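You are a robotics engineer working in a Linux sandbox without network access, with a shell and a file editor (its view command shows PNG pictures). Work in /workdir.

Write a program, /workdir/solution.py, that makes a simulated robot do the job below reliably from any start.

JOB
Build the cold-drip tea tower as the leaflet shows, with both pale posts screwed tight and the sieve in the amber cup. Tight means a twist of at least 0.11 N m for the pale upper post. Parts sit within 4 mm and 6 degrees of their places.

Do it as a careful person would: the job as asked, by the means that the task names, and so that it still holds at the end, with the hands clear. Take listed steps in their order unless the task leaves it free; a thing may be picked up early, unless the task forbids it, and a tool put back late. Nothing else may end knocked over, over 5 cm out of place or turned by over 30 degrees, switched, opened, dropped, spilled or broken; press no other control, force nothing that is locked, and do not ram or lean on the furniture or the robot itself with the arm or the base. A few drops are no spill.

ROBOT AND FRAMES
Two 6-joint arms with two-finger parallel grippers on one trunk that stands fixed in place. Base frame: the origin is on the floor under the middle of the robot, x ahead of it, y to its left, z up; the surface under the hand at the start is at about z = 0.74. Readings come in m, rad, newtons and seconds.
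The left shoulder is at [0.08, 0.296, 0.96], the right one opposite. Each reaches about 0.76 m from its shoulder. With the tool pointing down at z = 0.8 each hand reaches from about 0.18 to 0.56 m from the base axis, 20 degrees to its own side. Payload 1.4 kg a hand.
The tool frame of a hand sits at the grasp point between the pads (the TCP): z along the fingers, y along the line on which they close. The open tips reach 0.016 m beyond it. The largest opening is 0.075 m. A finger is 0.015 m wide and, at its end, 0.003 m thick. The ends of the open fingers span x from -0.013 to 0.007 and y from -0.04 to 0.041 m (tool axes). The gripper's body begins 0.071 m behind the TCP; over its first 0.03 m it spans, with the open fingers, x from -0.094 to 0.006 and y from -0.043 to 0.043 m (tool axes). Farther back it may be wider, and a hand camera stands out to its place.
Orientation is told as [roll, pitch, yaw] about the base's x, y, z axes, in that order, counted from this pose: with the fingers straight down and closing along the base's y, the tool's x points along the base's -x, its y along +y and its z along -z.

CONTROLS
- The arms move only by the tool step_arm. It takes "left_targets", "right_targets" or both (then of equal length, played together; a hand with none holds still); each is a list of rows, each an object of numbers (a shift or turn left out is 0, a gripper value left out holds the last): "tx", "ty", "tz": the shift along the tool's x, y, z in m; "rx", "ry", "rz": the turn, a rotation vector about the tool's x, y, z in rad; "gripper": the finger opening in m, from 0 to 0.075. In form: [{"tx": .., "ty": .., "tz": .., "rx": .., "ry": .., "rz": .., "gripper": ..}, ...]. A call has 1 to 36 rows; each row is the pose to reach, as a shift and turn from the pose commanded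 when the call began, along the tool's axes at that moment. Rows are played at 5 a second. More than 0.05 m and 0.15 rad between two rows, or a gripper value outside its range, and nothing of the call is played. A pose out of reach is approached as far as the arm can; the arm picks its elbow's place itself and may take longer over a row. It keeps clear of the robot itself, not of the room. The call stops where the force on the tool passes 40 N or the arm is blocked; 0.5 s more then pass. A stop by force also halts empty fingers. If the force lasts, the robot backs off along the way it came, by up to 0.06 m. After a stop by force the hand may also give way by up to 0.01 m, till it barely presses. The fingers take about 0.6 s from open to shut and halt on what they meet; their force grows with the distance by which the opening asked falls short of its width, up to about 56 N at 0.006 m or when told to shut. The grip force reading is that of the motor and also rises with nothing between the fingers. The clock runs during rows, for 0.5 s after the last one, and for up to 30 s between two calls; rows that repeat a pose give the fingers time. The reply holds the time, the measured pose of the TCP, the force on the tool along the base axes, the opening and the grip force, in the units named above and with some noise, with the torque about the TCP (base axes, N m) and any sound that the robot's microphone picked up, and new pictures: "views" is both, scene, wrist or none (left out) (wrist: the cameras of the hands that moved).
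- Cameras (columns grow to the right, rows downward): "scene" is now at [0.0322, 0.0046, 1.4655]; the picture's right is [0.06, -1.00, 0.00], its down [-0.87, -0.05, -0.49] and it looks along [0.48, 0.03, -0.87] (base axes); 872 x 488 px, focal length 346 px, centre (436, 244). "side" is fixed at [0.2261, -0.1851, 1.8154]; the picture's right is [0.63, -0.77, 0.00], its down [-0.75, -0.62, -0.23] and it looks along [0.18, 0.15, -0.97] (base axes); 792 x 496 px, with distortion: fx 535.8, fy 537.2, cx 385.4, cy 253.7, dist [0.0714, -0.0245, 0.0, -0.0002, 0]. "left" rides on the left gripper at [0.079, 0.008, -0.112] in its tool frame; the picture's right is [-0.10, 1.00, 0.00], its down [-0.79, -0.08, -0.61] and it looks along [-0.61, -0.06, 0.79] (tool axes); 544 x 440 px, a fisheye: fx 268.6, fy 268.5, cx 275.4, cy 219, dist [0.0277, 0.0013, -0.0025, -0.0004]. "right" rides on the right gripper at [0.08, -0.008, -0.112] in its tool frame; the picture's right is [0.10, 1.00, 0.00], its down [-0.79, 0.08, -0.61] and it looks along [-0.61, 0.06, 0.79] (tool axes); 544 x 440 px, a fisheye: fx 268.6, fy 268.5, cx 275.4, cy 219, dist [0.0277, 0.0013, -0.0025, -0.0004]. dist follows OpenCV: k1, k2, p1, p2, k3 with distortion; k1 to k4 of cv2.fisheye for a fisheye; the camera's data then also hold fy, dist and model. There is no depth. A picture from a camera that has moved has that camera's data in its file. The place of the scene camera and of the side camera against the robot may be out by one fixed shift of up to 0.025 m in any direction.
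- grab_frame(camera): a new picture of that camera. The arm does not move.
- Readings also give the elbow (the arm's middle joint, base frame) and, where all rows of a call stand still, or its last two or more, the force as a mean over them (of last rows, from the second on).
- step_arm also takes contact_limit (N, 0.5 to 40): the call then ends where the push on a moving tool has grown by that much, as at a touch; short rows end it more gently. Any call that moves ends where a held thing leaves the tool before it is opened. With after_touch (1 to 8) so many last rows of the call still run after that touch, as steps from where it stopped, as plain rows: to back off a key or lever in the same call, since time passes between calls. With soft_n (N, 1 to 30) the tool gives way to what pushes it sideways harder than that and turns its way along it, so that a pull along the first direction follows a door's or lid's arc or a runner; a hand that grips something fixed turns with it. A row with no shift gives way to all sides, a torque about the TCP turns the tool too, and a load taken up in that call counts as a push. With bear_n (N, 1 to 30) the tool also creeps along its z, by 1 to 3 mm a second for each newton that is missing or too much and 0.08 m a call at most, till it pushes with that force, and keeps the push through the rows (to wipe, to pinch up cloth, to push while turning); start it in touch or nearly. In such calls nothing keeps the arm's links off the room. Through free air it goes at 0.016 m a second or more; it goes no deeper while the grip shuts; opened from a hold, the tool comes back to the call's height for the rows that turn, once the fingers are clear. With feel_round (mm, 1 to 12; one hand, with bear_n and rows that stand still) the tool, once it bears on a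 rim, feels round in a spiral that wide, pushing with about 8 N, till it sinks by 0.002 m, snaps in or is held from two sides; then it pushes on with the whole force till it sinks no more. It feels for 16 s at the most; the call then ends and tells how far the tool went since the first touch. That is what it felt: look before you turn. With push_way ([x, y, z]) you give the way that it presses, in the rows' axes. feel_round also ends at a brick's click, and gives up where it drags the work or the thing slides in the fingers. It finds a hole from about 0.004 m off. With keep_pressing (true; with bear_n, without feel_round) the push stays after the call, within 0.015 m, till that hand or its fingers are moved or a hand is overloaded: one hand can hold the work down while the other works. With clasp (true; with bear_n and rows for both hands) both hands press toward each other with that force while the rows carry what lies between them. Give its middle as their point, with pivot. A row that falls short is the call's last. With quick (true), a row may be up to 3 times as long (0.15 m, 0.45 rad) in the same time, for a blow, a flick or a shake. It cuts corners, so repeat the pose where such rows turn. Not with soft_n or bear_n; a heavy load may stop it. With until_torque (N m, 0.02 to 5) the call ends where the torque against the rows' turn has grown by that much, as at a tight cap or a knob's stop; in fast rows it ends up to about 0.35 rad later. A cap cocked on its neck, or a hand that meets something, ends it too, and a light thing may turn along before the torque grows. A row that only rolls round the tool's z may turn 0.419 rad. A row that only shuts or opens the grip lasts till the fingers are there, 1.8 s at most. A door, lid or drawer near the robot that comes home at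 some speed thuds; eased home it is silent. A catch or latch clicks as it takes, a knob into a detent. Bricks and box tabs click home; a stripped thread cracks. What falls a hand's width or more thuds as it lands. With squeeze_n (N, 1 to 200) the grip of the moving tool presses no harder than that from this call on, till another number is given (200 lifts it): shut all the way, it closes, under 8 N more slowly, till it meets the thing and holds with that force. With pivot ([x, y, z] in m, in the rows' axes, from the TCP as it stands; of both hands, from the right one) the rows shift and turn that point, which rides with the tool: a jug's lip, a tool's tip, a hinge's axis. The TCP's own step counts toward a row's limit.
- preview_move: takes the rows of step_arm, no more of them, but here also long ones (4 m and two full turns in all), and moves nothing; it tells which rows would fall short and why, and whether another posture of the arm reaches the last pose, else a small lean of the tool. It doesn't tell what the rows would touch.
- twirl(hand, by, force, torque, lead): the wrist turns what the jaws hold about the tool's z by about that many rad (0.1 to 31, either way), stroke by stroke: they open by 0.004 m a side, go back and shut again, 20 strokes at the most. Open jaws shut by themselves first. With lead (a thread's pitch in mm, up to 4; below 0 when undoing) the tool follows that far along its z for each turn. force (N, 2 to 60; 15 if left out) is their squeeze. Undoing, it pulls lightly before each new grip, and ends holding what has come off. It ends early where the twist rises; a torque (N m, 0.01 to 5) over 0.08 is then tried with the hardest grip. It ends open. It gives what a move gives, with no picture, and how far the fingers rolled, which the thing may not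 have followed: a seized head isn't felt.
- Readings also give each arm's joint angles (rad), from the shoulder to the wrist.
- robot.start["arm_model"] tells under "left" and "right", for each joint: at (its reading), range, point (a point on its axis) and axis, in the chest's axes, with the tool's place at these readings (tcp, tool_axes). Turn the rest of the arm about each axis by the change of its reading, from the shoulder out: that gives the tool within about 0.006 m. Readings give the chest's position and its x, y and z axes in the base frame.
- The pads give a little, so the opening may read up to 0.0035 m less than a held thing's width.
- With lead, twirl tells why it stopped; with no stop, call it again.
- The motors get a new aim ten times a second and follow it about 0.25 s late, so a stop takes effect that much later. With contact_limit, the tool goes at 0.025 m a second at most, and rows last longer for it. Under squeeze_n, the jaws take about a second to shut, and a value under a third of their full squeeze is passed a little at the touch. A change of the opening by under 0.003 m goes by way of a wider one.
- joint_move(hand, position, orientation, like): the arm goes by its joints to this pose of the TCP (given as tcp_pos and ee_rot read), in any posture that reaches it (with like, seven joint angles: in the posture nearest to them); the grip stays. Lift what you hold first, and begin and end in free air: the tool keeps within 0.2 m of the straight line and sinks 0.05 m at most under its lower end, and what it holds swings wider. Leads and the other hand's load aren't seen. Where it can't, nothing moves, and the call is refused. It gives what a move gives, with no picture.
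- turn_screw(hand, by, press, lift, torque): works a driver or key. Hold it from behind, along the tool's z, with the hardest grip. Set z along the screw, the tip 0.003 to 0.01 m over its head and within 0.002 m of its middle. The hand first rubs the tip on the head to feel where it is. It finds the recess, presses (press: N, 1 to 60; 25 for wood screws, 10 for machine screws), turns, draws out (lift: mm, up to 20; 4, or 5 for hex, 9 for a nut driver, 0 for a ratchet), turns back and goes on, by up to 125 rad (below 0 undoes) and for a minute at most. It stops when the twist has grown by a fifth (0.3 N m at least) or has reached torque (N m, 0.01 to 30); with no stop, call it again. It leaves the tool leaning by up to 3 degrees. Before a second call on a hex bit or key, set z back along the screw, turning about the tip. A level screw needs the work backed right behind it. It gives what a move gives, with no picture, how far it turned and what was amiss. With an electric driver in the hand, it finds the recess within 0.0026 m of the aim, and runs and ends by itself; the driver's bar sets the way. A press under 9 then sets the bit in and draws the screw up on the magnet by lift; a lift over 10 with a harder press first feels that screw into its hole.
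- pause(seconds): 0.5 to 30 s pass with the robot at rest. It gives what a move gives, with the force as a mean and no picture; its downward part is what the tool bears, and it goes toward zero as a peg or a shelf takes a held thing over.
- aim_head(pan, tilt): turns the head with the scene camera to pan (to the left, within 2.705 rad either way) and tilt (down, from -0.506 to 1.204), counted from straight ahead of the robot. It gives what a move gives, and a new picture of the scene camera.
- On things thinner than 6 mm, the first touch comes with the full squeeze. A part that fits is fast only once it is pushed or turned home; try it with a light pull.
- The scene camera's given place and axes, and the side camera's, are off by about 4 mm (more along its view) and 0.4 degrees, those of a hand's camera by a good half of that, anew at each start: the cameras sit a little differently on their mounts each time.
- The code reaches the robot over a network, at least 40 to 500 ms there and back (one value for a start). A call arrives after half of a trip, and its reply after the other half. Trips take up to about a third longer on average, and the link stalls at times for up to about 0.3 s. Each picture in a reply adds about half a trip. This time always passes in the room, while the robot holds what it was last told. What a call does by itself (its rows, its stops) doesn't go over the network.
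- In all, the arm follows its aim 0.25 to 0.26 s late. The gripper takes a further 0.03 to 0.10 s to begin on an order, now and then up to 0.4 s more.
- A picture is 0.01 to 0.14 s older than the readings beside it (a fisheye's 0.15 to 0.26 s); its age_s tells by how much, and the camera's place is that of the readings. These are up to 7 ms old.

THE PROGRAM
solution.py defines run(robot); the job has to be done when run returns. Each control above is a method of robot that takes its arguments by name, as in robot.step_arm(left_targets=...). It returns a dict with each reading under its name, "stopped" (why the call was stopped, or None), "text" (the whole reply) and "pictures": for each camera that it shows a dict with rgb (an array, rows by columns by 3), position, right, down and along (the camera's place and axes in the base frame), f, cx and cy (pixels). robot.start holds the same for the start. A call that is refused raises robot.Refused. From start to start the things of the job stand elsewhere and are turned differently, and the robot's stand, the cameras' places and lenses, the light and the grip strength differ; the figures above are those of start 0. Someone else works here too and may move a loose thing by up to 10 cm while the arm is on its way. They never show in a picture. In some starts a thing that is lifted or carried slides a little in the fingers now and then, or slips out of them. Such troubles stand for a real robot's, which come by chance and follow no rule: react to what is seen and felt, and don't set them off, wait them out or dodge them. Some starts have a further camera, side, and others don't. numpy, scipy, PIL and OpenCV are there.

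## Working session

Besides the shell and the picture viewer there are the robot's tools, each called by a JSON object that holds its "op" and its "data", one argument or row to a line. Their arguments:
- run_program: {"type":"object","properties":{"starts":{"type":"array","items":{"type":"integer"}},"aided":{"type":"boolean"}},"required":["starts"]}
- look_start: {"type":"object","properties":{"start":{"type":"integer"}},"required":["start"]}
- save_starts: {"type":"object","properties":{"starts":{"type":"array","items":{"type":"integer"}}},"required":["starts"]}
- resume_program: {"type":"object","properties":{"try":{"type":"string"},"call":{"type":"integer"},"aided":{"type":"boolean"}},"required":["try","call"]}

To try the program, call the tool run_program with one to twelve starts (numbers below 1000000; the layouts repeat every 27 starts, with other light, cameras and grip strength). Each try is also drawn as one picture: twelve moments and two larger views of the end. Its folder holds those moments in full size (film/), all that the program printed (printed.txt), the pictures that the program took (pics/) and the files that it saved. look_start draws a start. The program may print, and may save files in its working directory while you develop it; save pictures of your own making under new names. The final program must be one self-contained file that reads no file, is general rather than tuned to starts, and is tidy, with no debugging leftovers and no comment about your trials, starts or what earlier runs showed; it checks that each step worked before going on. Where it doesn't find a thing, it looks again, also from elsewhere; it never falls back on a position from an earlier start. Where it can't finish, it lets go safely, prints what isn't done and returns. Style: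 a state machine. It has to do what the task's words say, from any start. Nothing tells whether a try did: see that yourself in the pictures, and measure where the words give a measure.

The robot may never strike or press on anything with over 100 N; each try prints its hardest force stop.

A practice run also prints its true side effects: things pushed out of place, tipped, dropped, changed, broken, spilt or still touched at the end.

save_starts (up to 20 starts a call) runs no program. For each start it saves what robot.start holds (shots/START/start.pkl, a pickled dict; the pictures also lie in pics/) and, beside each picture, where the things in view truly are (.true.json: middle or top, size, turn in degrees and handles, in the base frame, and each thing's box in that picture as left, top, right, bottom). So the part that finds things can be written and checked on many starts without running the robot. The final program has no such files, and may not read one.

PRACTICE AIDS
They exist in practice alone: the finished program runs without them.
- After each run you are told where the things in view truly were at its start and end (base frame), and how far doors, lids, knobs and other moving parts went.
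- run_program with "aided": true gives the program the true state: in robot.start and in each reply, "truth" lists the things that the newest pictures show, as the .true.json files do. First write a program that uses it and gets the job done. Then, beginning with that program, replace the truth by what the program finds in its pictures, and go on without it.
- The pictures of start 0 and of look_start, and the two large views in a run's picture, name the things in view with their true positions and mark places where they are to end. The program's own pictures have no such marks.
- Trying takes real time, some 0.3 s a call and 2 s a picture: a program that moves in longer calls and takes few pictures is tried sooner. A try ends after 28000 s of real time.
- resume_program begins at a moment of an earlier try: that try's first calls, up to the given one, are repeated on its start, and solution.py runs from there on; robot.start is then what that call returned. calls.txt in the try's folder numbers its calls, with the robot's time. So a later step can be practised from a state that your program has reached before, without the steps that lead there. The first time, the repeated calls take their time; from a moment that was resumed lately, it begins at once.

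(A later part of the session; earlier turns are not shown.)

```bash
cd /workdir; cat mod/d_search.py mod/c_belief.py
```

```text
from d_vision import *

# ---------------------------------------------------------------- finding things anywhere on the table

GROUND = np.stack(np.meshgrid(np.arange(0.1, 0.95, 0.003), np.arange(-0.62, 0.85, 0.003), TABLE), -1)[:, :, 0]


@functools.cache
def templates(shape):
    """A shape's edges, as Shape.edges gives them, by the azimuth and elevation of the eye."""
    table = np.zeros((1 if len(shape.tilts) > 1 else 18, 15, 48, 14), np.float32)
    for i, j in np.ndindex(table.shape[:2]):
        eye = shape.middle + (turn(2, i * 20 * DEG) @ turn(1, (j + 0.5) * 12 * DEG))[:3, 2] * 0.6
        rows = shape.edges(eye)
        if shape.opaque:
            rows = rows[~blocked(shape, np.eye(4), rows[:, :3], eye, -0.4 * MM)]
        weights = np.cumsum(rows[:, 12])
        table[i, j] = rows[np.searchsorted(weights, (np.arange(48) + 0.5) / 48 * weights[-1])]
        outside = unit(table[i, j, :, 6:9]) * 3 * MM + table[i, j, :, :3]
        table[i, j, :, 13] *= ~blocked(shape, np.eye(4), 2 * outside - eye, eye, 0.0)
    return table


def hull(shape):
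    return np.vstack([shape.curves[:, :3], np.zeros(3)])


def resting(shape, seeds):
    """Poses on the table from rows of the middle's x and y, the yaw and the index of a tilt."""
    leaning = turn(0, shape.tilts) @ shift(*-shape.middle)
    heights, k = -apply(leaning, hull(shape))[..., 2].min(1), seeds[:, 3].astype(int)
    return shift(seeds[:, 0], seeds[:, 1], TABLE + heights[k]) @ turn(2, seeds[:, 2]) @ leaning[k]


def middle(shape, T):
    return apply(T, shape.middle[None])[..., 0, :]


class Search:
    """Looks through one view for shapes at rest on the table, by their colours and their edges."""

    def __init__(self, scene, view):
        self.scene, self.view = scene, view
        self.all_edges = np.minimum(view.evidence((0, 0), view.valid.shape[::-1]), 0.33) * view.valid
        logs = np.log(view.image + 6)
        colour = np.dstack([logs.mean(2), logs[..., 0] - logs[..., 1], logs[..., 2] - logs[..., 1]])
        below = view.sample(colour, self.project(GROUND[::3, ::3])).reshape(-1, 3)
        wood = below[(below[:, 0] > 3.6) & (below[:, 1] > 0.05) & (below[:, 1] - below[:, 2] > 0.3)]
        colour -= np.median(wood, 0) if len(wood) > 100 else colour.mean((0, 1))
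        self.likeness = {}
        for name, numbers in COLOURS.items():
            mean, tolerance = np.reshape(np.float32(numbers), (2, 3))
            alike = np.exp(-0.5 * norm((colour - mean) / tolerance) ** 2)
            self.likeness[name] = cv2.GaussianBlur(alike, (0, 0), 1) * view.valid

    def project(self, points):
        return self.view.pixels(apply(inv(self.view.camera.world()), points))

    def unexplained(self):
        """The edge maps without the edges of the things that are known."""
        mask, eye = np.ones_like(self.view.valid), self.view.camera.world()[None, :3, 3]
        for thing in self.scene.placed():
            if len(thing.shape.curves):
                T = thing.world()
                rows = thing.shape.edges(apply(inv(T), eye)[0])
                half = rows[:, None, 3:6] * np.array([[-0.6], [0.6]]) * thing.shape.spacing * MM
                ends = np.clip(self.project(apply(T, rows[:, None, :3] + half)), -99, 999)
                cv2.polylines(mask, list(np.round(ends).astype(np.int32)), False, 0, 4)
        return self.all_edges * mask

    def sights(self, shape, edges):
        """Lines of sight to busy spots that have a shape's colour and aren't taken by a known thing."""
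        busy = cv2.GaussianBlur(np.maximum(edges.max(0) - 0.12, 0), (0, 0), 4) + 0.003
        weight = self.view.sample(self.likeness[shape.marks[0][0]] * busy, self.project(GROUND)).ravel() + 1e-12
        points = GROUND.reshape(-1, 3)[RANDOM.choice(len(weight), 5000, p=weight / weight.sum(dtype=float))]
        screens, balls = self.scene.covers()
        screens = [s for s in screens if s[0] not in FIXTURES or s[0] is shape]
        screens += [(t.shape, t.world(), 3 * MM) for t in self.scene.placed() if t.shape.marks and not t.shape.opaque]
        eye = self.view.camera.world()[:3, 3]
        return points[~hidden(points, eye, screens, balls)] - eye

    def painted(self, shape, T):
        """How well the marks of a shape at these poses have their colours, from 0 to 1."""
        C = np.float32(inv(self.view.camera.world()) @ T)
        shown = [self.view.sample(self.likeness[colour], self.view.pixels(apply(C, np.float32(points))))
                 for colour, points in shape.marks]
        return np.mean([np.minimum(2.5 * likeness, 1).mean(1) for likeness in shown], 0)

    def score(self, shape, T, edges):
        view, table, camera = self.view, templates(shape), self.view.camera.world()
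        eye = unit(apply(inv(T), camera[None, :3, 3])[:, 0] - shape.middle)
        azimuth, elevation = np.arctan2(eye[:, 1], eye[:, 0]), np.arccos(eye[:, 2])
        C = np.float32(inv(camera) @ (T @ turn(2, azimuth) if len(table) == 1 else T))
        rows = table[np.round(azimuth / (20 * DEG)).astype(int) % len(table), (elevation / (12.01 * DEG)).astype(int)]
        points = apply(C, rows[..., :3])
        pixels = view.pixels(points)
        along, out = (view.pixels(points + 1e-3 * rows[..., k:k + 3] @ np.swapaxes(C[:, :3, :3], 1, 2)) - pixels
                      for k in (3, 6))
        layer = np.round(np.arctan2(along[..., 0], -along[..., 1]) / (np.pi / 8)).astype(int) % 8
        at = np.clip(np.round(pixels), 0, np.array(view.valid.shape[::-1]) - 1).astype(int)
        inner, outer = (view.sample(self.likeness[shape.marks[-1][0]], pixels + k * unit(out)) for k in (-2.5, 3))
        contrast = ((inner - outer) * rows[..., 13]).sum(1) / (rows[..., 13].sum(1) + 1)
        contrast *= shape.marks[-1][0] != "maple"
        return 5 * edges[layer, at[..., 1], at[..., 0]].mean(1) + self.painted(shape, T) + contrast

    def candidates(self, shape, fallen, count=12000):
        """The likeliest poses of a shape, standing or fallen over."""
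        edges, eye = self.unexplained(), self.view.camera.world()[:3, 3]
        rays = self.sights(shape, edges)
        if not len(rays) or fallen >= len(shape.tilts):
            return []
        rays, marks = RANDOM.choice(rays, count), RANDOM.choice(shape.marks[0][1], count)
        tilts = RANDOM.integers(1, len(shape.tilts), count) if fallen else np.zeros(count)
        seeds = np.c_[np.zeros((count, 2)), RANDOM.uniform(-np.pi, np.pi, count), tilts]
        marks = apply(resting(shape, seeds), marks[:, None])[:, 0]
        seeds[:, :2] = (eye + rays * (marks[:, 2:] - eye[2]) / rays[:, 2:] - marks)[:, :2]
        rough = self.painted(shape, resting(shape, seeds)) + RANDOM.uniform(0, 0.5, count)
        seeds = seeds[np.argsort(-rough)[:count // 2]]
        cell = np.array([0.012, 0.012, 0.4 if fallen or len(shape.tilts) == 1 else 99, 1])
        for step in np.array([6, 4, 2.5, 1.6, 1, 0]) * MM * (1 + shape.radius / 0.2):
            seeds = seeds[np.argsort(-self.score(shape, resting(shape, seeds), edges))]
            firsts = np.unique(np.round(seeds / cell), axis=0, return_index=True)[1]
            seeds = seeds[np.sort(firsts)[:int(20 + 12 * step / MM)]]
            copies = np.repeat(seeds, 14 if step else 0, 0)
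            seeds = np.vstack([seeds, copies + RANDOM.normal(size=copies.shape) * step * [1, 1, 1 / shape.radius, 0]])
        poses, chosen = resting(shape, seeds), []
        scores = self.score(shape, poses, edges)
        left = scores > scores[0] - 0.5
        while left.any() and len(chosen) < 4:
            k = left.argmax()
            chosen.append(poses[k])
            left &= (norm(seeds[:, :2] - seeds[k, :2]) > 0.02) | (poses[:, :3, 2] @ poses[k, :3, 2] < 0.9)
        return chosen


def settle(scene, shape, T, camera):
    """Slides a pose along the line of sight onto what lies under it; gives it with its covariance."""
    sight = middle(shape, T) - camera.world()[:3, 3]
    under = [t for t in scene.placed() if t.shape in (*FIXTURES, PLINTH)]

    def raised(height):
        return shift(*height * sight / sight[2]) @ T

    def over(floor, height):
        foot = apply(raised(floor), hull(shape))
        foot = foot[foot[:, 2] < TABLE + floor + 0.011] * [1, 1, 0] + (TABLE + height) * UP
        return np.any([t.shape.distance(apply(inv(t.world()), foot)) < 2 * MM for t in under] + [foot[:, 0] < 0], 0)

    if shape in (PLINTH, BOARD, LEAFLET):
        cov = spread(4, 0.3, 0.1, 2)
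    else:
        on_board, on_plinth = over(8 * MM, 4 * MM).mean(), over(25 * MM, 22 * MM).mean()
        level = not over(8 * MM, 12 * MM).any() and on_board in (0, 1) and lean(T) < 0.1 and shape is not DARK_POST
        T = raised(25 * MM if on_plinth > 0.6 and shape is not DARK_POST else 8 * MM if on_board > 0.5 else 0)
        cov = spread(3, 0.5, 0.3, 3) if level else spread(4, 4, 3 if lean(T) < 0.1 else 7, 6)
        if shape in (DARK_POST, PALE_POST) and lean(T) < 0.1:
            boards = [t.world() for t in under if t.shape is BOARD and on_board > 0.5]
            nearest = min(boards, key=lambda board: norm(board[:3, 3] - T[:3, 3]), default=T)
            T, cov[5, 5] = pose(upright(nearest)[:3, :3], T[:3, 3]), ((2 if boards else 12) * DEG) ** 2
    return T, cov


def sliding(camera, T):
    """How a thing that a camera sees on the table slides and turns with the camera's errors."""
    sight, slide = T[:3, 3] - camera.world()[:3, 3], np.diag([1.0, 1, 0, 0, 0, 1])
    slide[:2, 2] = -sight[:2] / min(sight[2], -0.03)
    return adjoint(np.eye(3), T[:3, 3]) @ slide @ adjoint(np.eye(3), -T[:3, 3]) @ camera.motion()


FOUND, CONVINCING = 0.45, 0.62
Finding = collections.namedtuple("Finding", "merit sure base mean cov")


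def judge(scene, searches, thing):
    """Fits a thing to the views and tells how well they bear it out; near views that show much of it count more."""
    fits = scene.observe([search.view for search in searches], [thing])
    T, rows = thing.world(), [(0.0, 0.02, 0.0, False)]
    for search in searches:
        if (thing, search.view) in fits:
            fit, view = fits[thing, search.view], search.view
            distance = norm(middle(thing.shape, T) - view.camera.world()[:3, 3])
            rows.append((fit.quality, (fit.share * view.focal[0] * MM / distance) ** 2,
                         search.painted(thing.shape, T[None])[0], distance < 7 * thing.shape.radius and fit.share > 0.4))
    quality, weight, painted, near = np.array(rows).T
    merit = np.average(quality, weights=weight) + 0.3 * (painted[weight >= 0.2 * weight.max()].max() - 1)
    merit -= 0.05 * (lean(T) > 0.3)
    sure = near.any() or merit > CONVINCING and lean(T) < 0.3
    return Finding(merit, sure, thing.base, scene.belief.mean, scene.belief.cov)


def crowded(scene, thing):
    """Whether a thing would stick deep into another."""
    points = apply(thing.world(), thing.shape.spheres[:, :3])
    others = [t for t in scene.placed() if t is not thing and t.shape.marks and (t.shape is BOARD) == (thing.shape is BOARD)]
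    return any((t.shape.distance(apply(inv(t.world()), points)) < 0).mean() > 0.15 for t in others)


def find(scene, searches, thing, hints=()):
    """Puts a thing at the pose that the views bear out best, or nowhere; tells whether that is sure.

    The hinted poses are tried first, then those that a search of each view gives.
    """
    belief, shape = scene.belief, thing.shape
    best = start = Finding(FOUND, False, None, belief.mean, belief.cov)

    def restore(finding):
        thing.base, thing.parent, belief.mean, belief.cov = finding.base, None, finding.mean.copy(), finding.cov.copy()

    def guesses():
        for T in hints:
            yield searches, T, spread(4, 3, 3, 4)
        for search, fallen in itertools.product(searches, (False, True)):
            if best.merit > CONVINCING and not fallen:
                return
            for T in search.candidates(shape, fallen):
                if hints and shape in (PLINTH, BOARD) and hints[-1][:3, 0] @ T[:3, 0] < 0:
                    T = T @ turn(2, np.pi)
                yield sorted(searches, key=lambda s: s is not search), *settle(scene, shape, T, search.view.camera)

    restore(start)
    for order, T, cov in guesses():
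        thing.put(T, cov, motion=sliding(order[0].view.camera, T))
        if not crowded(scene, thing):
            best = max(best, judge(scene, order, thing), key=lambda finding: finding.merit)
        restore(start)
    restore(best)
    log("find", thing.name, best.merit, best.sure, thing.known() and (np.round(middle(shape, thing.world()), 3), lean(thing.world()) / DEG))
    return best.sure


def align(scene, view):
    """Brings a hand's view in line with the known things, starting from whichever of them leads to the best fit."""
    belief, things = scene.belief, scene.placed()
    before, options = (belief.mean, belief.cov), []
    for first in things:
        if first.shape in (PLINTH, BOARD, YOKE):
            belief.mean, belief.cov = before
            fits = scene.observe([view], sorted(things, key=lambda t: norm(t.world()[:3, 3] - first.world()[:3, 3])))
            options.append((sum((fit.quality - 0.4) * len(fit.found) for fit in fits.values()), belief.mean, belief.cov))
    _, belief.mean, belief.cov = max(options + [(0, *before)], key=lambda option: option[0])


def mount_fixture(scene, views, fixture):
    """Puts the rack or the stand on the board, and the way round, at which it shows best; tells whether it shows."""
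    def quality(board, way):
        T = board.world() @ turn(2, way)
        matches = [Match(view, fixture.shape, T, *scene.covers(fixture)) for view in views]
        return sum((m.best(spread(1, 1, 0.5, 0.5)).quality - 0.4) * m.share for m in matches if m.usable)

    options = [(quality(t, way), t, way) for t in scene.placed() if t.shape is BOARD for way in (0, np.pi)]
    value, board, way = max(options, key=lambda option: option[0], default=(0, None, 0))
    if value > 0:
        fixture.put(board.world() @ turn(2, way), spread(0.5, 0.1, 0, 0.2), board)
    return value > 0.1
from b_parts import *

# ---------------------------------------------------------------- what the program believes


class Belief:
    """A joint Gaussian over the corrections of all things, hands and cameras."""

    def __init__(self):
        self.mean, self.cov = np.zeros(0), np.zeros((0, 0))

    def add(self, cov):
        n, k = len(self.mean), len(cov)
        self.mean, self.cov = np.pad(self.mean, (0, k)), np.pad(self.cov, (0, k))
        self.cov[n:, n:] = cov
        return slice(n, n + k)

    def derive(self, slot, G):
        """Makes the error of a part of the state G times the error of the whole."""
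        self.cov[slot] = G @ self.cov
        self.cov[:, slot] = self.cov @ G.T

    def fade(self, slot, keep, sigmas):
        """Lets a part of the state drift toward zero mean and these sigmas."""
        self.mean[slot] *= keep
        self.cov[slot] *= keep[:, None]
        self.cov[:, slot] *= keep
        self.cov[slot, slot] += np.diag((1 - keep ** 2) * sigmas ** 2)


def unsure(shifts, turns):
    """The covariance of a pose that is unsure by these mm and degrees along and about its axes."""
    return np.diag(np.square(np.r_[np.array(shifts) * MM, np.array(turns) * DEG]) + 1e-12)


def spread(across, height, tilt, yaw):
    return unsure((across, across, height), (tilt, tilt, yaw))


class Body:
    """A rigid thing or a camera: a pose in its parent's frame (or the room's) with an unsure correction."""

    def __init__(self, belief, name, shape=None):
        self.belief, self.name, self.shape = belief, name, shape
        self.slot = belief.add(np.zeros((6, 6)))
        self.base, self.parent = None, None

    def put(self, T, cov, parent=None, frame=None, motion=None):
        """Sets the pose in the room anew; from now on the body moves with its parent.

        Besides cov, the pose has the errors of the parent or else those that a motion tells.
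        """
        self.base, self.parent = (inv(parent.world()) @ T if parent else T), parent
        self.belief.mean[self.slot] = 0
        shared = parent.motion() if parent else np.zeros((6, len(self.belief.mean)))
        self.belief.derive(self.slot, np.linalg.solve(self.own_motion(), (shared if motion is None else motion) - shared))
        self.loosen(cov, frame)
        return self

    def attach(self, parent):
        """Lets the body move with another parent, or with none, from where it is."""
        return self.put(self.world(), np.zeros((6, 6)), parent, motion=self.motion())

    def loosen(self, cov, frame=None):
        """Makes the pose less sure, by a covariance in the given frame or in the room's axes."""
        frame = shift(*self.world()[:3, 3]) if frame is None else frame
        A = np.linalg.solve(self.own_motion(), adjoint(frame[:3, :3], frame[:3, 3]))
        self.belief.cov[self.slot, self.slot] += A @ cov @ A.T

    def known(self):
        return self.base is not None and (not isinstance(self.parent, Body) or self.parent.known())

    def local(self):
        return nudge(self.base, self.belief.mean[self.slot])

    def world(self):
        return self.parent.world() @ self.local() if self.parent else self.local()

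    def own_motion(self):
        return adjoint(self.parent.world()[:3, :3] if self.parent else np.eye(3), self.world()[:3, 3])

    def motion(self):
        """How the body's twist in the room depends on the state."""
        A = self.parent.motion() if self.parent else np.zeros((6, len(self.belief.mean)))
        A[:, self.slot] += self.own_motion()
        return A


class Hand:
    """An arm's readings and how the true arm differs from them: by its stand, by offsets, by sag and by play.

    The offsets are large in the wrist, but the stand makes up for them at a usual place of the tool.
    """

    USUAL_PLACE, USUAL_ERROR = np.array([0.33, 0.3, 0.9]), 3.5 * MM
    OFFSET = np.array([0.6, 0.45, 0.45, 2.8, 1.8, 2.8]) * DEG
    SAG, SAG_SIGMA = np.array([0.07, 0.15, 0.3]) * DEG, np.array([0.04, 0.12, 0.4]) * DEG
    PLAY = np.array([0.15, 0.12, 0.15, 0.4, 0.4, 0.25]) * DEG
    MASSES = ((1, (0, 0, 0.132), 1.47), (2, (0.12, 0, 0.05), 0.98), (3, (0, 0, -0.05), 0.47),
              (4, (0, 0, -0.02), 0.4), (5, (0, 0, -0.08), 0.7))

    def __init__(self, belief, side, reply):
        self.belief, self.side, self.held = belief, side, None
        place = self.USUAL_PLACE * [1, SIDE[side], 1]
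        usual = joints(side, tool_pose(place))
        self.offset, self.stand = belief.add(np.diag(self.OFFSET ** 2)), belief.add(np.zeros((3, 3)))
        made_up = np.zeros((3, len(belief.mean)))
        made_up[:, self.offset] = -(adjoint(np.eye(3), -place) @ jacobian(links(side, usual)))[:3] * [0, 0, 0, 1, 1, 1]
        belief.derive(self.stand, made_up)
        belief.cov[self.stand, self.stand] += self.USUAL_ERROR ** 2 * np.eye(3)
        self.sag, self.play = belief.add(np.diag(self.SAG_SIGMA ** 2)), belief.add(np.diag(self.PLAY ** 2))
        self.usual_loads = self.loads(usual)
        self.note(reply)
        self.seen_at, self.command = self.q, self.read
        mount = inv(self.read) @ picture_pose(reply["pictures"][side])
        self.pads = [Body(belief, "finger", FINGER) for _ in range(2)]
        self.camera = Body(belief, side).put(self.world() @ mount, spread(2.5, 2.5, 0.3, 0.3), self)

    def note(self, reply):
        rotation = Rotation.from_euler("xyz", reply[self.side + "_ee_rot"]).as_matrix()
        self.read = pose(rotation @ DOWN, reply[self.side + "_tcp_pos"])
        self.q = joints(self.side, self.read)
        self.gap = reply[self.side + "_finger_gap"]

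    def drift(self):
        """The play in the joints changes as they move, and what was learnt of their offsets holds less well."""
        keep = 0.97 * np.exp(-abs(self.q - self.seen_at) / 0.1)
        self.belief.fade(self.play, keep, self.PLAY)
        self.belief.cov[self.offset, self.offset] += np.diag((1 - keep) * (0.2 * self.PLAY) ** 2)
        self.seen_at = self.q

    def loads(self, q):
        """The torques of the arm's weight on its three pitching joints."""
        frames = links(self.side, q)
        torques = np.zeros(q.shape[:-1] + (3,))
        for j, (k, centre, mass) in itertools.product((1, 2, 3), self.MASSES):
            if k >= j:
                lever = apply(frames[k], np.array([centre]))[..., 0, :] - frames[j][..., :3, 3]
                torques[..., j - 1] += 9.81 * mass * (lever * frames[0][..., :3, 0]).sum(-1)
        return torques

    def error(self, q):
        mean = self.belief.mean
        error = np.zeros(q.shape) + mean[self.offset] + mean[self.play]
        error[..., 1:4] += (self.SAG + mean[self.sag]) * (self.loads(q) - self.usual_loads)
        return error

    def true_q(self):
        return self.q + self.error(self.q)

    def links(self, q):
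        return links(self.side, q, self.belief.mean[self.stand])

    def joints(self, T):
        return joints(self.side, T, self.belief.mean[self.stand])

    def world(self):
        return self.links(self.true_q())[-1]

    def reading(self, q):
        """The joint readings at which the true joints are at q."""
        return q - self.error(q - self.error(q))

    def motion(self):
        J, A = jacobian(self.links(self.true_q())), np.zeros((6, len(self.belief.mean)))
        A[:3, self.stand] = np.eye(3)
        A[:, self.offset], A[:, self.play], A[:, self.sag] = J, J, J[:, 1:4] * (self.loads(self.q) - self.usual_loads)
        return A

    def finger_poses(self, T):
        return [T @ np.diag([1.0, k, 1.0, 1.0]) @ shift(y=self.gap / 2) for k in (1, -1)]

    def screens(self, T):
        """What the gripper hides with the tool at pose T, as shapes with their poses and margins."""
        return [(PALM, T, MM)] + [(FINGER, finger, 1.5 * MM) for finger in self.finger_poses(T)]

    def balls(self, q, gap=None):
        """Centres and radii of spheres on the arm at true joints q; the fingers' too if a gap is given."""
        frames = self.links(q)
        groups = [(k, np.array(balls) * MM) for k, balls in ARM_BALLS.items()]
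        groups.append((6, np.array([CAMERA_BALL]) * [1, SIDE[self.side], 1, 1] * MM))
        if gap is not None:
            groups += [(6, (FINGER.spheres + [0, gap / 2, 0, 0]) * [1, k, 1, 1]) for k in (1, -1)]
        return (np.concatenate([apply(frames[k], balls[:, :3]) for k, balls in groups], -2),
                np.concatenate([balls[:, 3] for _, balls in groups]))


def picture_pose(picture):
    u, _, v = np.linalg.svd(np.c_[picture["right"], picture["down"], picture["along"]])
    return pose(u @ v, picture["position"])
```

```bash
cd /workdir; cat mod/e_plan.py mod/f_motion.py
```

```text
from d_search import *

# ---------------------------------------------------------------- keeping clear of things

FAR, MARGIN, OPEN = 0.04, 0.018, 0.075
HIGH = TABLE + 0.145


class Space:
    """What one arm, with its opening and its load, has to keep clear of."""

    def __init__(self, scene, hand, gap, ignore=(), extra=(), alone=False):
        """extra lists further obstacles as (shape, pose); alone leaves out the other arm."""
        self.hand, self.gap, self.wall = hand, gap, scene.wall
        self.solids = [(t.shape, t.world()) for t in scene.placed() if t not in ignore and t is not hand.held]
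        self.solids += [(PLATE, np.eye(4)), *extra]
        other = scene.other(hand)
        self.others = None if alone else other.balls(other.true_q(), other.gap)
        self.load = hand.held and (hand.held.shape, hand.held.local())

    def spheres(self, q):
        centres, radii = self.hand.balls(q, self.gap)
        if self.load:
            shape, T = self.load
            carried = apply(self.hand.links(q)[-1] @ T, shape.spheres[:, :3])
            centres, radii = np.concatenate([centres, carried], -2), np.r_[radii, shape.spheres[:, 3]]
        return centres, radii

    def gaps(self, centres, radii):
        """The distance of each sphere from the nearest obstacle, up to FAR."""
        points, radii = centres.reshape(-1, 3), np.broadcast_to(radii, centres.shape[:-1]).ravel()
        least = np.minimum(np.minimum(points[:, 2] - TABLE, self.wall - points[:, 1]) - radii, FAR)
        reach = radii + FAR
        for shape, T in self.solids:
            local = (points - T[:3, 3]) @ T[:3, :3]
            outside = np.maximum(shape.low - local, local - shape.high)
            near = np.flatnonzero(np.maximum(np.maximum(outside[:, 0], outside[:, 1]), outside[:, 2]) < reach)
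            if len(near):
                least[near] = np.minimum(least[near], shape.distance(local[near]) - radii[near])
        if self.others:
            others, sizes = self.others
            inside = ((points > others.min(0) - 0.14) & (points < others.max(0) + 0.14)).all(1)
            for near in np.array_split(np.flatnonzero(inside), len(points) // 20000 + 1):
                apart = (cdist(points[near], others) - sizes).min(1) - radii[near]
                least[near] = np.minimum(least[near], apart - 0.008)
        return least.reshape(centres.shape[:-1])

    def clearance(self, q):
        return self.gaps(*self.spheres(q)).min(-1)

    def lowest(self, q):
        centres, radii = self.spheres(q)
        return (centres[..., 2] - radii).min(-1)

    def climb(self, q):
        """The joint angles with the tool straight above where it is at q, over all loose parts if it gets there."""
        rise, way = min(HIGH + 0.005 - self.lowest(q), 0.12), Way(self, q[None], MARGIN)
        for height in np.arange(rise, 0.005, -0.015):
            top = self.hand.joints(shift(z=height) @ self.hand.links(q)[-1])
            if joint_room(top) > 0.03 and way.free(q, top):
                return top
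        return q

    def route(self, goal):
        """Joint positions from where the arm is to the goal, with clear straight legs between; or None.

        An empty hand keeps above the loose parts where it can, since they may have been moved.
        """
        start = self.hand.true_q()
        if not self.load and abs(goal - start).max() > 0.1:
            nodes = Way(self, np.array([self.climb(start), self.climb(goal)]), MARGIN, HIGH).find()
            if nodes:
                return [start, *nodes, goal]
        ways = (Way(self, np.array([start, goal]), MARGIN * share).find() for share in (1, 0.7, 0.45))
        return next(filter(None, ways), None)

    def rate(self, poses, slack):
        """Rates sequences of tool poses (k, n, 4, 4): 0 is roomy, less is cramped, minus infinity impossible.

        slack, from 0 to 1, cuts the margins: a plan is made with little, and is kept to as long as it works with all.
        """
        q = self.hand.joints(poses)
        room = np.minimum(joint_room(q), joint_room(self.hand.reading(q))).min(1)
        rating = np.full(len(poses), -np.inf)
        reached = np.flatnonzero(room > 0.02 - 0.017 * slack)
        for able in np.split(reached, range(200, len(reached), 200)) if len(reached) else ():
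            centres, radii = self.hand.balls(q[able], self.gap)
            gaps = self.gaps(centres, radii).min(1)
            finger = np.arange(len(radii)) >= len(radii) - 2 * len(FINGER.spheres)
            cramp = np.exp(-gaps / np.where(finger, 3 * MM, 8 * MM))
            cost = np.exp(-room[able] / 0.12) + 0.08 * cramp[:, finger].sum(1) + 2 * cramp[:, ~finger].max(1)
            rating[able] = np.where((gaps > np.where(finger, 1 * MM, 5 * MM) - slack * 3 * MM).all(1), -cost, -np.inf)
        return rating


class Way:
    """A search for straight legs between two joint positions, its tips, that keep a margin and stay over a floor.

    Near a tip the arm need only do as well as it does there.
    """

    LEVERS = np.array([0.7, 0.7, 0.5, 0.25, 0.2, 0.12])

    def __init__(self, space, tips, margin, floor=0.0):
        self.space, self.tips, self.margin, self.floor = space, tips, margin, floor
        self.gaps, self.lowest = space.gaps(*space.spheres(tips)), space.lowest(tips)

    def leg(self, a, b):
        return np.linspace(a, b, int(abs(b - a) @ self.LEVERS / 0.02) + 3)[1:]

    def clear(self, q):
        centres, radii = self.space.spheres(q)
        ease = 250 * self.margin ** 2 * norm(q - self.tips[:, None]) - 1.5 * MM
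        gaps = np.minimum((self.gaps[:, None] + ease[..., None]).min(0), self.margin)
        floor = np.minimum((self.lowest[:, None] + ease).min(0), self.floor) - 0.005
        return (self.space.gaps(centres, radii) > gaps).all(1) & ((centres[..., 2] - radii).min(1) > floor)

    def free(self, a, b):
        q = self.leg(a, b)
        return self.clear(q[::4]).all() and self.clear(q).all()

    def aim(self, q):
        """A random joint position to head for from q: a shift of the tool in, up and back, or a turn of all joints."""
        side = self.space.hand.side
        if RANDOM.random() < 0.5:
            T, far = links(side, q)[-1], RANDOM.exponential(0.05, 3)
            inward = unit((shoulder(side) - T[:3, 3]) * [1, 1, 0])
            return joints(side, shift(*far[0] * inward + far[1] * UP - far[2] * T[:3, 2] + RANDOM.normal(0, 0.03, 3)) @ T)
        detour = RANDOM.normal([0, -0.25, 0.1, 0, 0, 0], [0.3, 0.35, 0.35, 0.2, 0.2, 0.4]) * RANDOM.uniform(0.3, 1.6)
        detour[3] -= (detour[1] + detour[2]) * RANDOM.random() ** 0.3
        return np.clip(q + RANDOM.random() * (self.tips[RANDOM.integers(2)] - q) + detour, JOINT_LOW + 0.06, JOINT_HIGH - 0.06)

    def grow(self, tree, q):
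        """Adds to a tree of paths one that goes toward q as far as is clear; tells whether it got there."""
        path = tree[norm((np.array([path[-1] for path in tree]) - q) * self.LEVERS).argmin()]
        leg = self.leg(path[-1], q)[:40]
        leg = leg[np.logical_and.accumulate(self.clear(leg))]
        there = len(leg) and np.allclose(leg[-1], q)
        if there or len(leg) > 2:
            tree.append(path + [leg[-1 if there else -2]])
        return there

    def find(self):
        """Grows a tree from each tip until they meet; gives the path between the tips, or None."""
        if self.free(*self.tips):
            return list(self.tips)
        trees = [[[tip]] for tip in self.tips]
        for k in range(900):
            one, other = trees[k % 2], trees[1 - k % 2]
            q, size = self.aim(one[RANDOM.integers(len(one))][-1]), len(one)
            if joint_room(q) > 0.05:
                self.grow(one, q)
            if len(one) > size and self.grow(other, one[-1][-1]):
                return self.shorten(trees[0][-1] + trees[1][-1][-2::-1])
        return None

    def shorten(self, path):
        for cut in [True] * 25 + [False] * 25:
            if len(path) > 2:
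                i, j = np.sort(RANDOM.choice(len(path) - 1, 2, replace=False))
                a = path[i] + cut * RANDOM.random() * (path[i + 1] - path[i])
                b = path[j + 1] + cut * RANDOM.random() * (path[j] - path[j + 1])
                if (j - i > 1 or not cut or len(path) < 5) and self.free(a, b):
                    path = path[:i + 1] + [a, b] * cut + path[j + 1:]
        return path


BACK_OFF, LIFT = 0.06, 0.035


def opening(width):
    return min(width + 0.018, OPEN)


def access(scene, hand, part, T, tools, width, rise, slack=1.0):
    """Rates tool poses for taking a part at pose T or leaving it there."""
    coming = tools[:, None] @ shift(z=np.linspace(-BACK_OFF, 0, 5))
    rating = Space(scene, hand, opening(width), [part], [(part.shape, T)], alone=True).rate(coming, slack)
    for gap, heights, weight in (((width + opening(width)) / 2, (0,), 0.2), (width, (0, 0.5, 1), 0.5)):
        able = np.isfinite(rating)
        poses = shift(z=np.array(heights) * rise) @ tools[able, None]
        rating[able] += weight * Space(scene, hand, gap, [part], alone=True).rate(poses, slack)
    return rating


def grasp_ratings(scene, hand, part, T, rise, wanted):
    """Rates a part's wanted grasps, by manner and way, with the part at pose T."""
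    shape, table = part.shape, np.full(wanted.shape, -np.inf)
    for width in np.unique(shape.widths):
        chosen = wanted & (shape.widths == width)[:, None]
        table[chosen] = access(scene, hand, part, T, T @ shape.grasps[chosen], width, rise, scene.slack)
    return table


Option = collections.namedtuple("Option", "hand part ratings")
Transfer = collections.namedtuple("Transfer", "rating hand part grasp width")


def take_option(scene, hand, part, T, chance=0.0):
    """Rates all grasps for taking a part at pose T; chance blurs the ratings, so that another grasp gets its turn."""
    shape = part.shape
    table = grasp_ratings(scene, hand, part, T, LIFT, np.ones((len(shape.grasps), 1), bool) & shape.ways)
    return Option(hand, part, table - shape.costs + chance * RANDOM.standard_normal(table.shape))


def transfer(scene, option, goal, rise):
    """The best grasp of an option by which its part can also be left at a goal."""
    hand, part, take = option
    shape, turns = part.shape, range(0, WAYS, WAYS // part.shape.fold)
    leave = grasp_ratings(scene, hand, part, goal, rise, np.any([np.roll(np.isfinite(take), k, 1) for k in turns], 0))
    both = take + np.max([np.roll(leave, -k, 1) for k in turns], 0)
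    manner, way = np.unravel_index(both.argmax(), both.shape)
    return Transfer(both.max(), hand, part, shape.grasps[manner, way], shape.widths[manner])


def delivery(scene, hand, goal, rise):
    """How well a hand can leave what it holds at a goal, and with which turn about the goal's axis."""
    part = hand.held
    turns = turn(2, np.arange(part.shape.fold) * 2 * np.pi / part.shape.fold)
    rating = access(scene, hand, part, goal, goal @ turns @ inv(part.local()), hand.gap, rise)
    return rating.max(), turns[rating.argmax()]


def free_places(scene, plinth, part, count):
    """Poses at which a part can rest on the table or on a board, near the plinth and clear of everything."""
    shape, n = part.shape, 1500
    tilts = [1] if shape is FLASK else [0, 1] if lean(part.world()) > 1 and shape is not YOKE else [0]
    y = plinth.world()[1, 3] + RANDOM.uniform(-0.33, 0.33, n)
    poses = resting(shape, np.c_[RANDOM.uniform(0.28, 0.58, n), y, RANDOM.uniform(-np.pi, np.pi, n), RANDOM.choice(tilts, n)])
    points, room = apply(poses, shape.spheres[:, :3]), np.full(n, FAR)
    for thing in scene.placed():
        local = apply(inv(thing.world()), points)
        apart = thing.shape.distance(local)
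        if thing.shape is BOARD:
            inside = (thing.shape.high[:2] - 0.005 - abs(local[..., :2])).min(-1)
            poses[inside.min(1) > 0, 2, 3] += 8 * MM
            apart = np.where(inside.min(1, keepdims=True) > 0, inside + 0.01, np.maximum(-inside - 0.005, 0))
        if thing is not part:
            room = np.minimum(room, (apart - shape.spheres[:, 3]).min(1))
    order = np.argsort(RANDOM.uniform(0, 0.02, n) - room)
    return poses[order[room[order] > 0.012][:count]]


def onward(scene, part, T, goal, rise):
    """How well a part that rests at pose T could be brought to a goal from there."""
    return max(transfer(scene, take_option(scene, hand, part, T), goal, rise).rating for hand in scene.hands.values())


def stroke_plan(scene, post):
    """The best way to turn a standing post clockwise: rating, hand, first grasp and the angle of a stroke."""
    shape, plans = post.shape, []
    for hand in scene.hands.values():
        table = grasp_ratings(scene, hand, post, upright(post.world()), 0.0, norm(shape.grasps[..., :2, 3]) < MM)
        for flats in range(1, 6):
            worst = np.where(shape.ways, np.min([np.roll(table, k, 1) for k in range(3 * flats + 1)], 0), -np.inf)
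            best = np.unravel_index(worst.argmax(), worst.shape)
            plans.append((worst[best] + np.log(flats), hand, shape.grasps[best], flats * np.pi / 4))
    return max(plans, key=lambda plan: plan[0])


def viewpoints(scene, hand, points, merit, distance, floor=0.0, extra=(), count=4000):
    """Joint angles from which a hand's camera sees the points well, best first.

    merit rates the directions from the points to the camera; extra lists spheres to keep clear of.
    """
    target, mount = points.mean(0), hand.camera.local()
    toward = target - shoulder(hand.side)
    tools = tool_pose(np.zeros(3), np.arctan2(toward[1], toward[0]) + RANDOM.uniform(-1.4, 1.4, count),
                      RANDOM.uniform(-0.3, 1.7, count), RANDOM.uniform(-1.9, 1.9, count))
    rays = unit(np.c_[RANDOM.uniform(-0.5, 0.5, count), RANDOM.uniform(-0.55, -0.1, count), np.ones(count)])
    cameras, far = tools @ mount, RANDOM.uniform(*distance, count)
    ways = -(cameras[:, :3, :3] @ rays[..., None])[..., 0]
    tools[:, :3, 3] = target + far[:, None] * ways - cameras[:, :3, 3]
    q = hand.joints(tools)
    value = merit(ways) - 2 * far - 0.05 * norm(q - hand.q)
    order = np.flatnonzero(joint_room(q) > 0.1)
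    space = Space(scene, hand, OPEN)
    order = order[space.lowest(q[order]) > floor]
    order = order[np.argsort(-value[order])][:500]
    space.others = [np.concatenate(part) for part in zip(space.others, *extra)]
    order = order[space.clearance(q[order]) > 0.02][:40]
    screens, balls = scene.covers(scene.other(hand).held, [scene.other(hand)])
    for k in order:
        camera = tools[k] @ mount
        spheres = [np.concatenate(part) for part in zip(balls, hand.balls(q[k]))]
        sight = unit(apply(inv(camera), points))
        covered = hidden(points, camera[:3, 3], screens + hand.screens(tools[k]), spheres)
        value[k] += 3 * ((sight[:, 2] > 0.6) & (abs(sight[:, 1]) < 0.68) & ~covered).mean()
    return q[order[np.argsort(-value[order])]]
from e_plan import *

# ---------------------------------------------------------------- moving and looking

ROW_KEYS = ("tx", "ty", "tz", "rx", "ry", "rz")
EMPTY = 0.003
FRICTION = np.array([0.03, 0.12, 0.05, 0.5, 0.4, 0.4]) * DEG


class Trouble(Exception):
    """A step did not go as it should."""


def subdivide(side, q):
    """Rows of joint angles from the first of q through the others, in strides that the robot accepts."""
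    rows = []
    for a, b in zip(q, q[1:]):
        poses = links(side, np.linspace(a, b, 11))[-1]
        strides = between(poses[:-1], poses[1:])
        n = int(10 * max(norm(strides[:, :3]).max() / 0.038, norm(strides[:, 3:]).max() / 0.12)) + 1
        rows += list(np.linspace(a, b, n + 1)[1:])
    return rows


class Arms:
    """Moves the hands to true poses in the room and takes pictures."""

    def __init__(self, robot, scene):
        self.robot, self.scene, self.reply, self.adrift = robot, scene, robot.start, set()

    def call(self, control, **arguments):
        try:
            self.reply = getattr(self.robot, control)(**arguments)
        except self.robot.Refused as refusal:
            raise Trouble(f"a move was refused ({refusal})") from None
        for hand in self.scene.hands.values():
            hand.note(self.reply)
        return self.reply

    def play(self, hand, commands, gap=None, **options):
        """Plays commanded poses as rows; gives why that stopped early, or None."""
        stopped, hands = None, self.scene.hands.values()
        while len(commands) and not stopped:
            now, commands = np.array(commands[:36]), commands[36:]
            rows = [dict(zip(ROW_KEYS, map(float, row))) for row in between(hand.command, now)]
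            rows = rows if gap is None else [dict(row, gripper=float(gap)) for row in rows]
            reply = self.call("step_arm", **{hand.side + "_targets": rows}, **options)
            stopped = reply["stopped"] or next((key for key in reply if "out of reach" in key), None)
            hand.command = now[-1]
        if stopped:
            for each in hands:
                each.command = each.read
                self.adrift.add(each.side)
        for each in hands:
            if each.held and (each.gap < EMPTY or "left the tool" in (stopped or "")):
                raise Trouble(f"the {each.held.name} slipped")
        return stopped

    def anchor(self, hand):
        """After a stop the commanded pose is known only roughly; a joint move on the spot sets it anew."""
        if hand.side in self.adrift:
            here, side = hand.read, hand.side
            self.adrift.remove(side)
            with contextlib.suppress(Trouble):
                self.call("joint_move", hand=side, position=list(self.reply[side + "_tcp_pos"]),
                          orientation=list(self.reply[side + "_ee_rot"]), like=list(self.reply[side + "_joint angles"]))
                hand.command = here

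    def follow(self, hand, q, gap=None, grip_first=False, **options):
        """Plays true joint angles as rows, leading each joint by its friction in the way that it turns."""
        if np.isnan(q).any():
            raise Trouble("a pose is out of reach")
        self.anchor(hand)
        lead = np.nan_to_num(joints(hand.side, hand.command) - hand.q)
        lead, last, rows = np.clip(lead, -FRICTION - 0.3 * DEG, FRICTION + 0.3 * DEG), hand.q, []
        for row in subdivide(hand.side, np.vstack([hand.q, hand.reading(q)])):
            lead = lead + (FRICTION * np.sign(row - last) - lead) * np.minimum(abs(row - last) / (0.3 * DEG), 1)
            rows.append(row + lead)
            last = row
        commands = [hand.command] * grip_first + list(links(hand.side, np.array(rows + rows[-1:]))[-1])
        return self.play(hand, commands, gap, **options)

    def line(self, hand, T, step=0.012, gap=None, **options):
        """Goes straight to a true pose; gives why that stopped early, or None."""
        way = between(hand.world(), T)
        n = int(max(norm(way[:3]) / step, norm(way[3:]) / 0.1)) + 1
        poses = hand.world() @ twist(np.arange(1, n + 1)[:, None] / n * way)
        return self.follow(hand, hand.joints(poses), gap, **options)

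    def creep(self, hand, move):
        """Shifts the command a little in the room's axes, so that what friction holds back adds up."""
        self.anchor(hand)
        return self.play(hand, [shift(*move) @ hand.command] * 2)

    def try_travel(self, hand, q, gap=None):
        """Goes to true joint angles by a route that is clear of everything; tells whether there was one."""
        route = Space(self.scene, hand, max(gap or 0, hand.gap)).route(q)
        if route is None:
            return False
        rows = []
        for a, b in zip(route, route[1:]):
            length = abs(b - a).max()
            if length > 0.005:
                ease = (b - a) * min(0.04 / length, 0.3)
                rows += [a + ease, b - ease, b]
        stopped = self.follow(hand, np.array(rows or [q]), gap)
        if stopped:
            raise Trouble(f"a move was cut short ({stopped})")
        return True

    def travel(self, hand, q, gap=None):
        if not self.try_travel(hand, q, gap):
            raise Trouble("there is no clear way")

    def grip(self, hand, gap, squeeze=None):
        return self.play(hand, [hand.command], gap, **({"squeeze_n": squeeze} if squeeze else {}))

    def views(self, cameras):
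        """New pictures from these cameras, with the arms at rest."""
        self.call("pause", seconds=0.5)
        for hand in self.scene.hands.values():
            hand.drift()
        return [View(self.robot.grab_frame(camera=c.name)["pictures"][c.name], c) for c in cameras]
```

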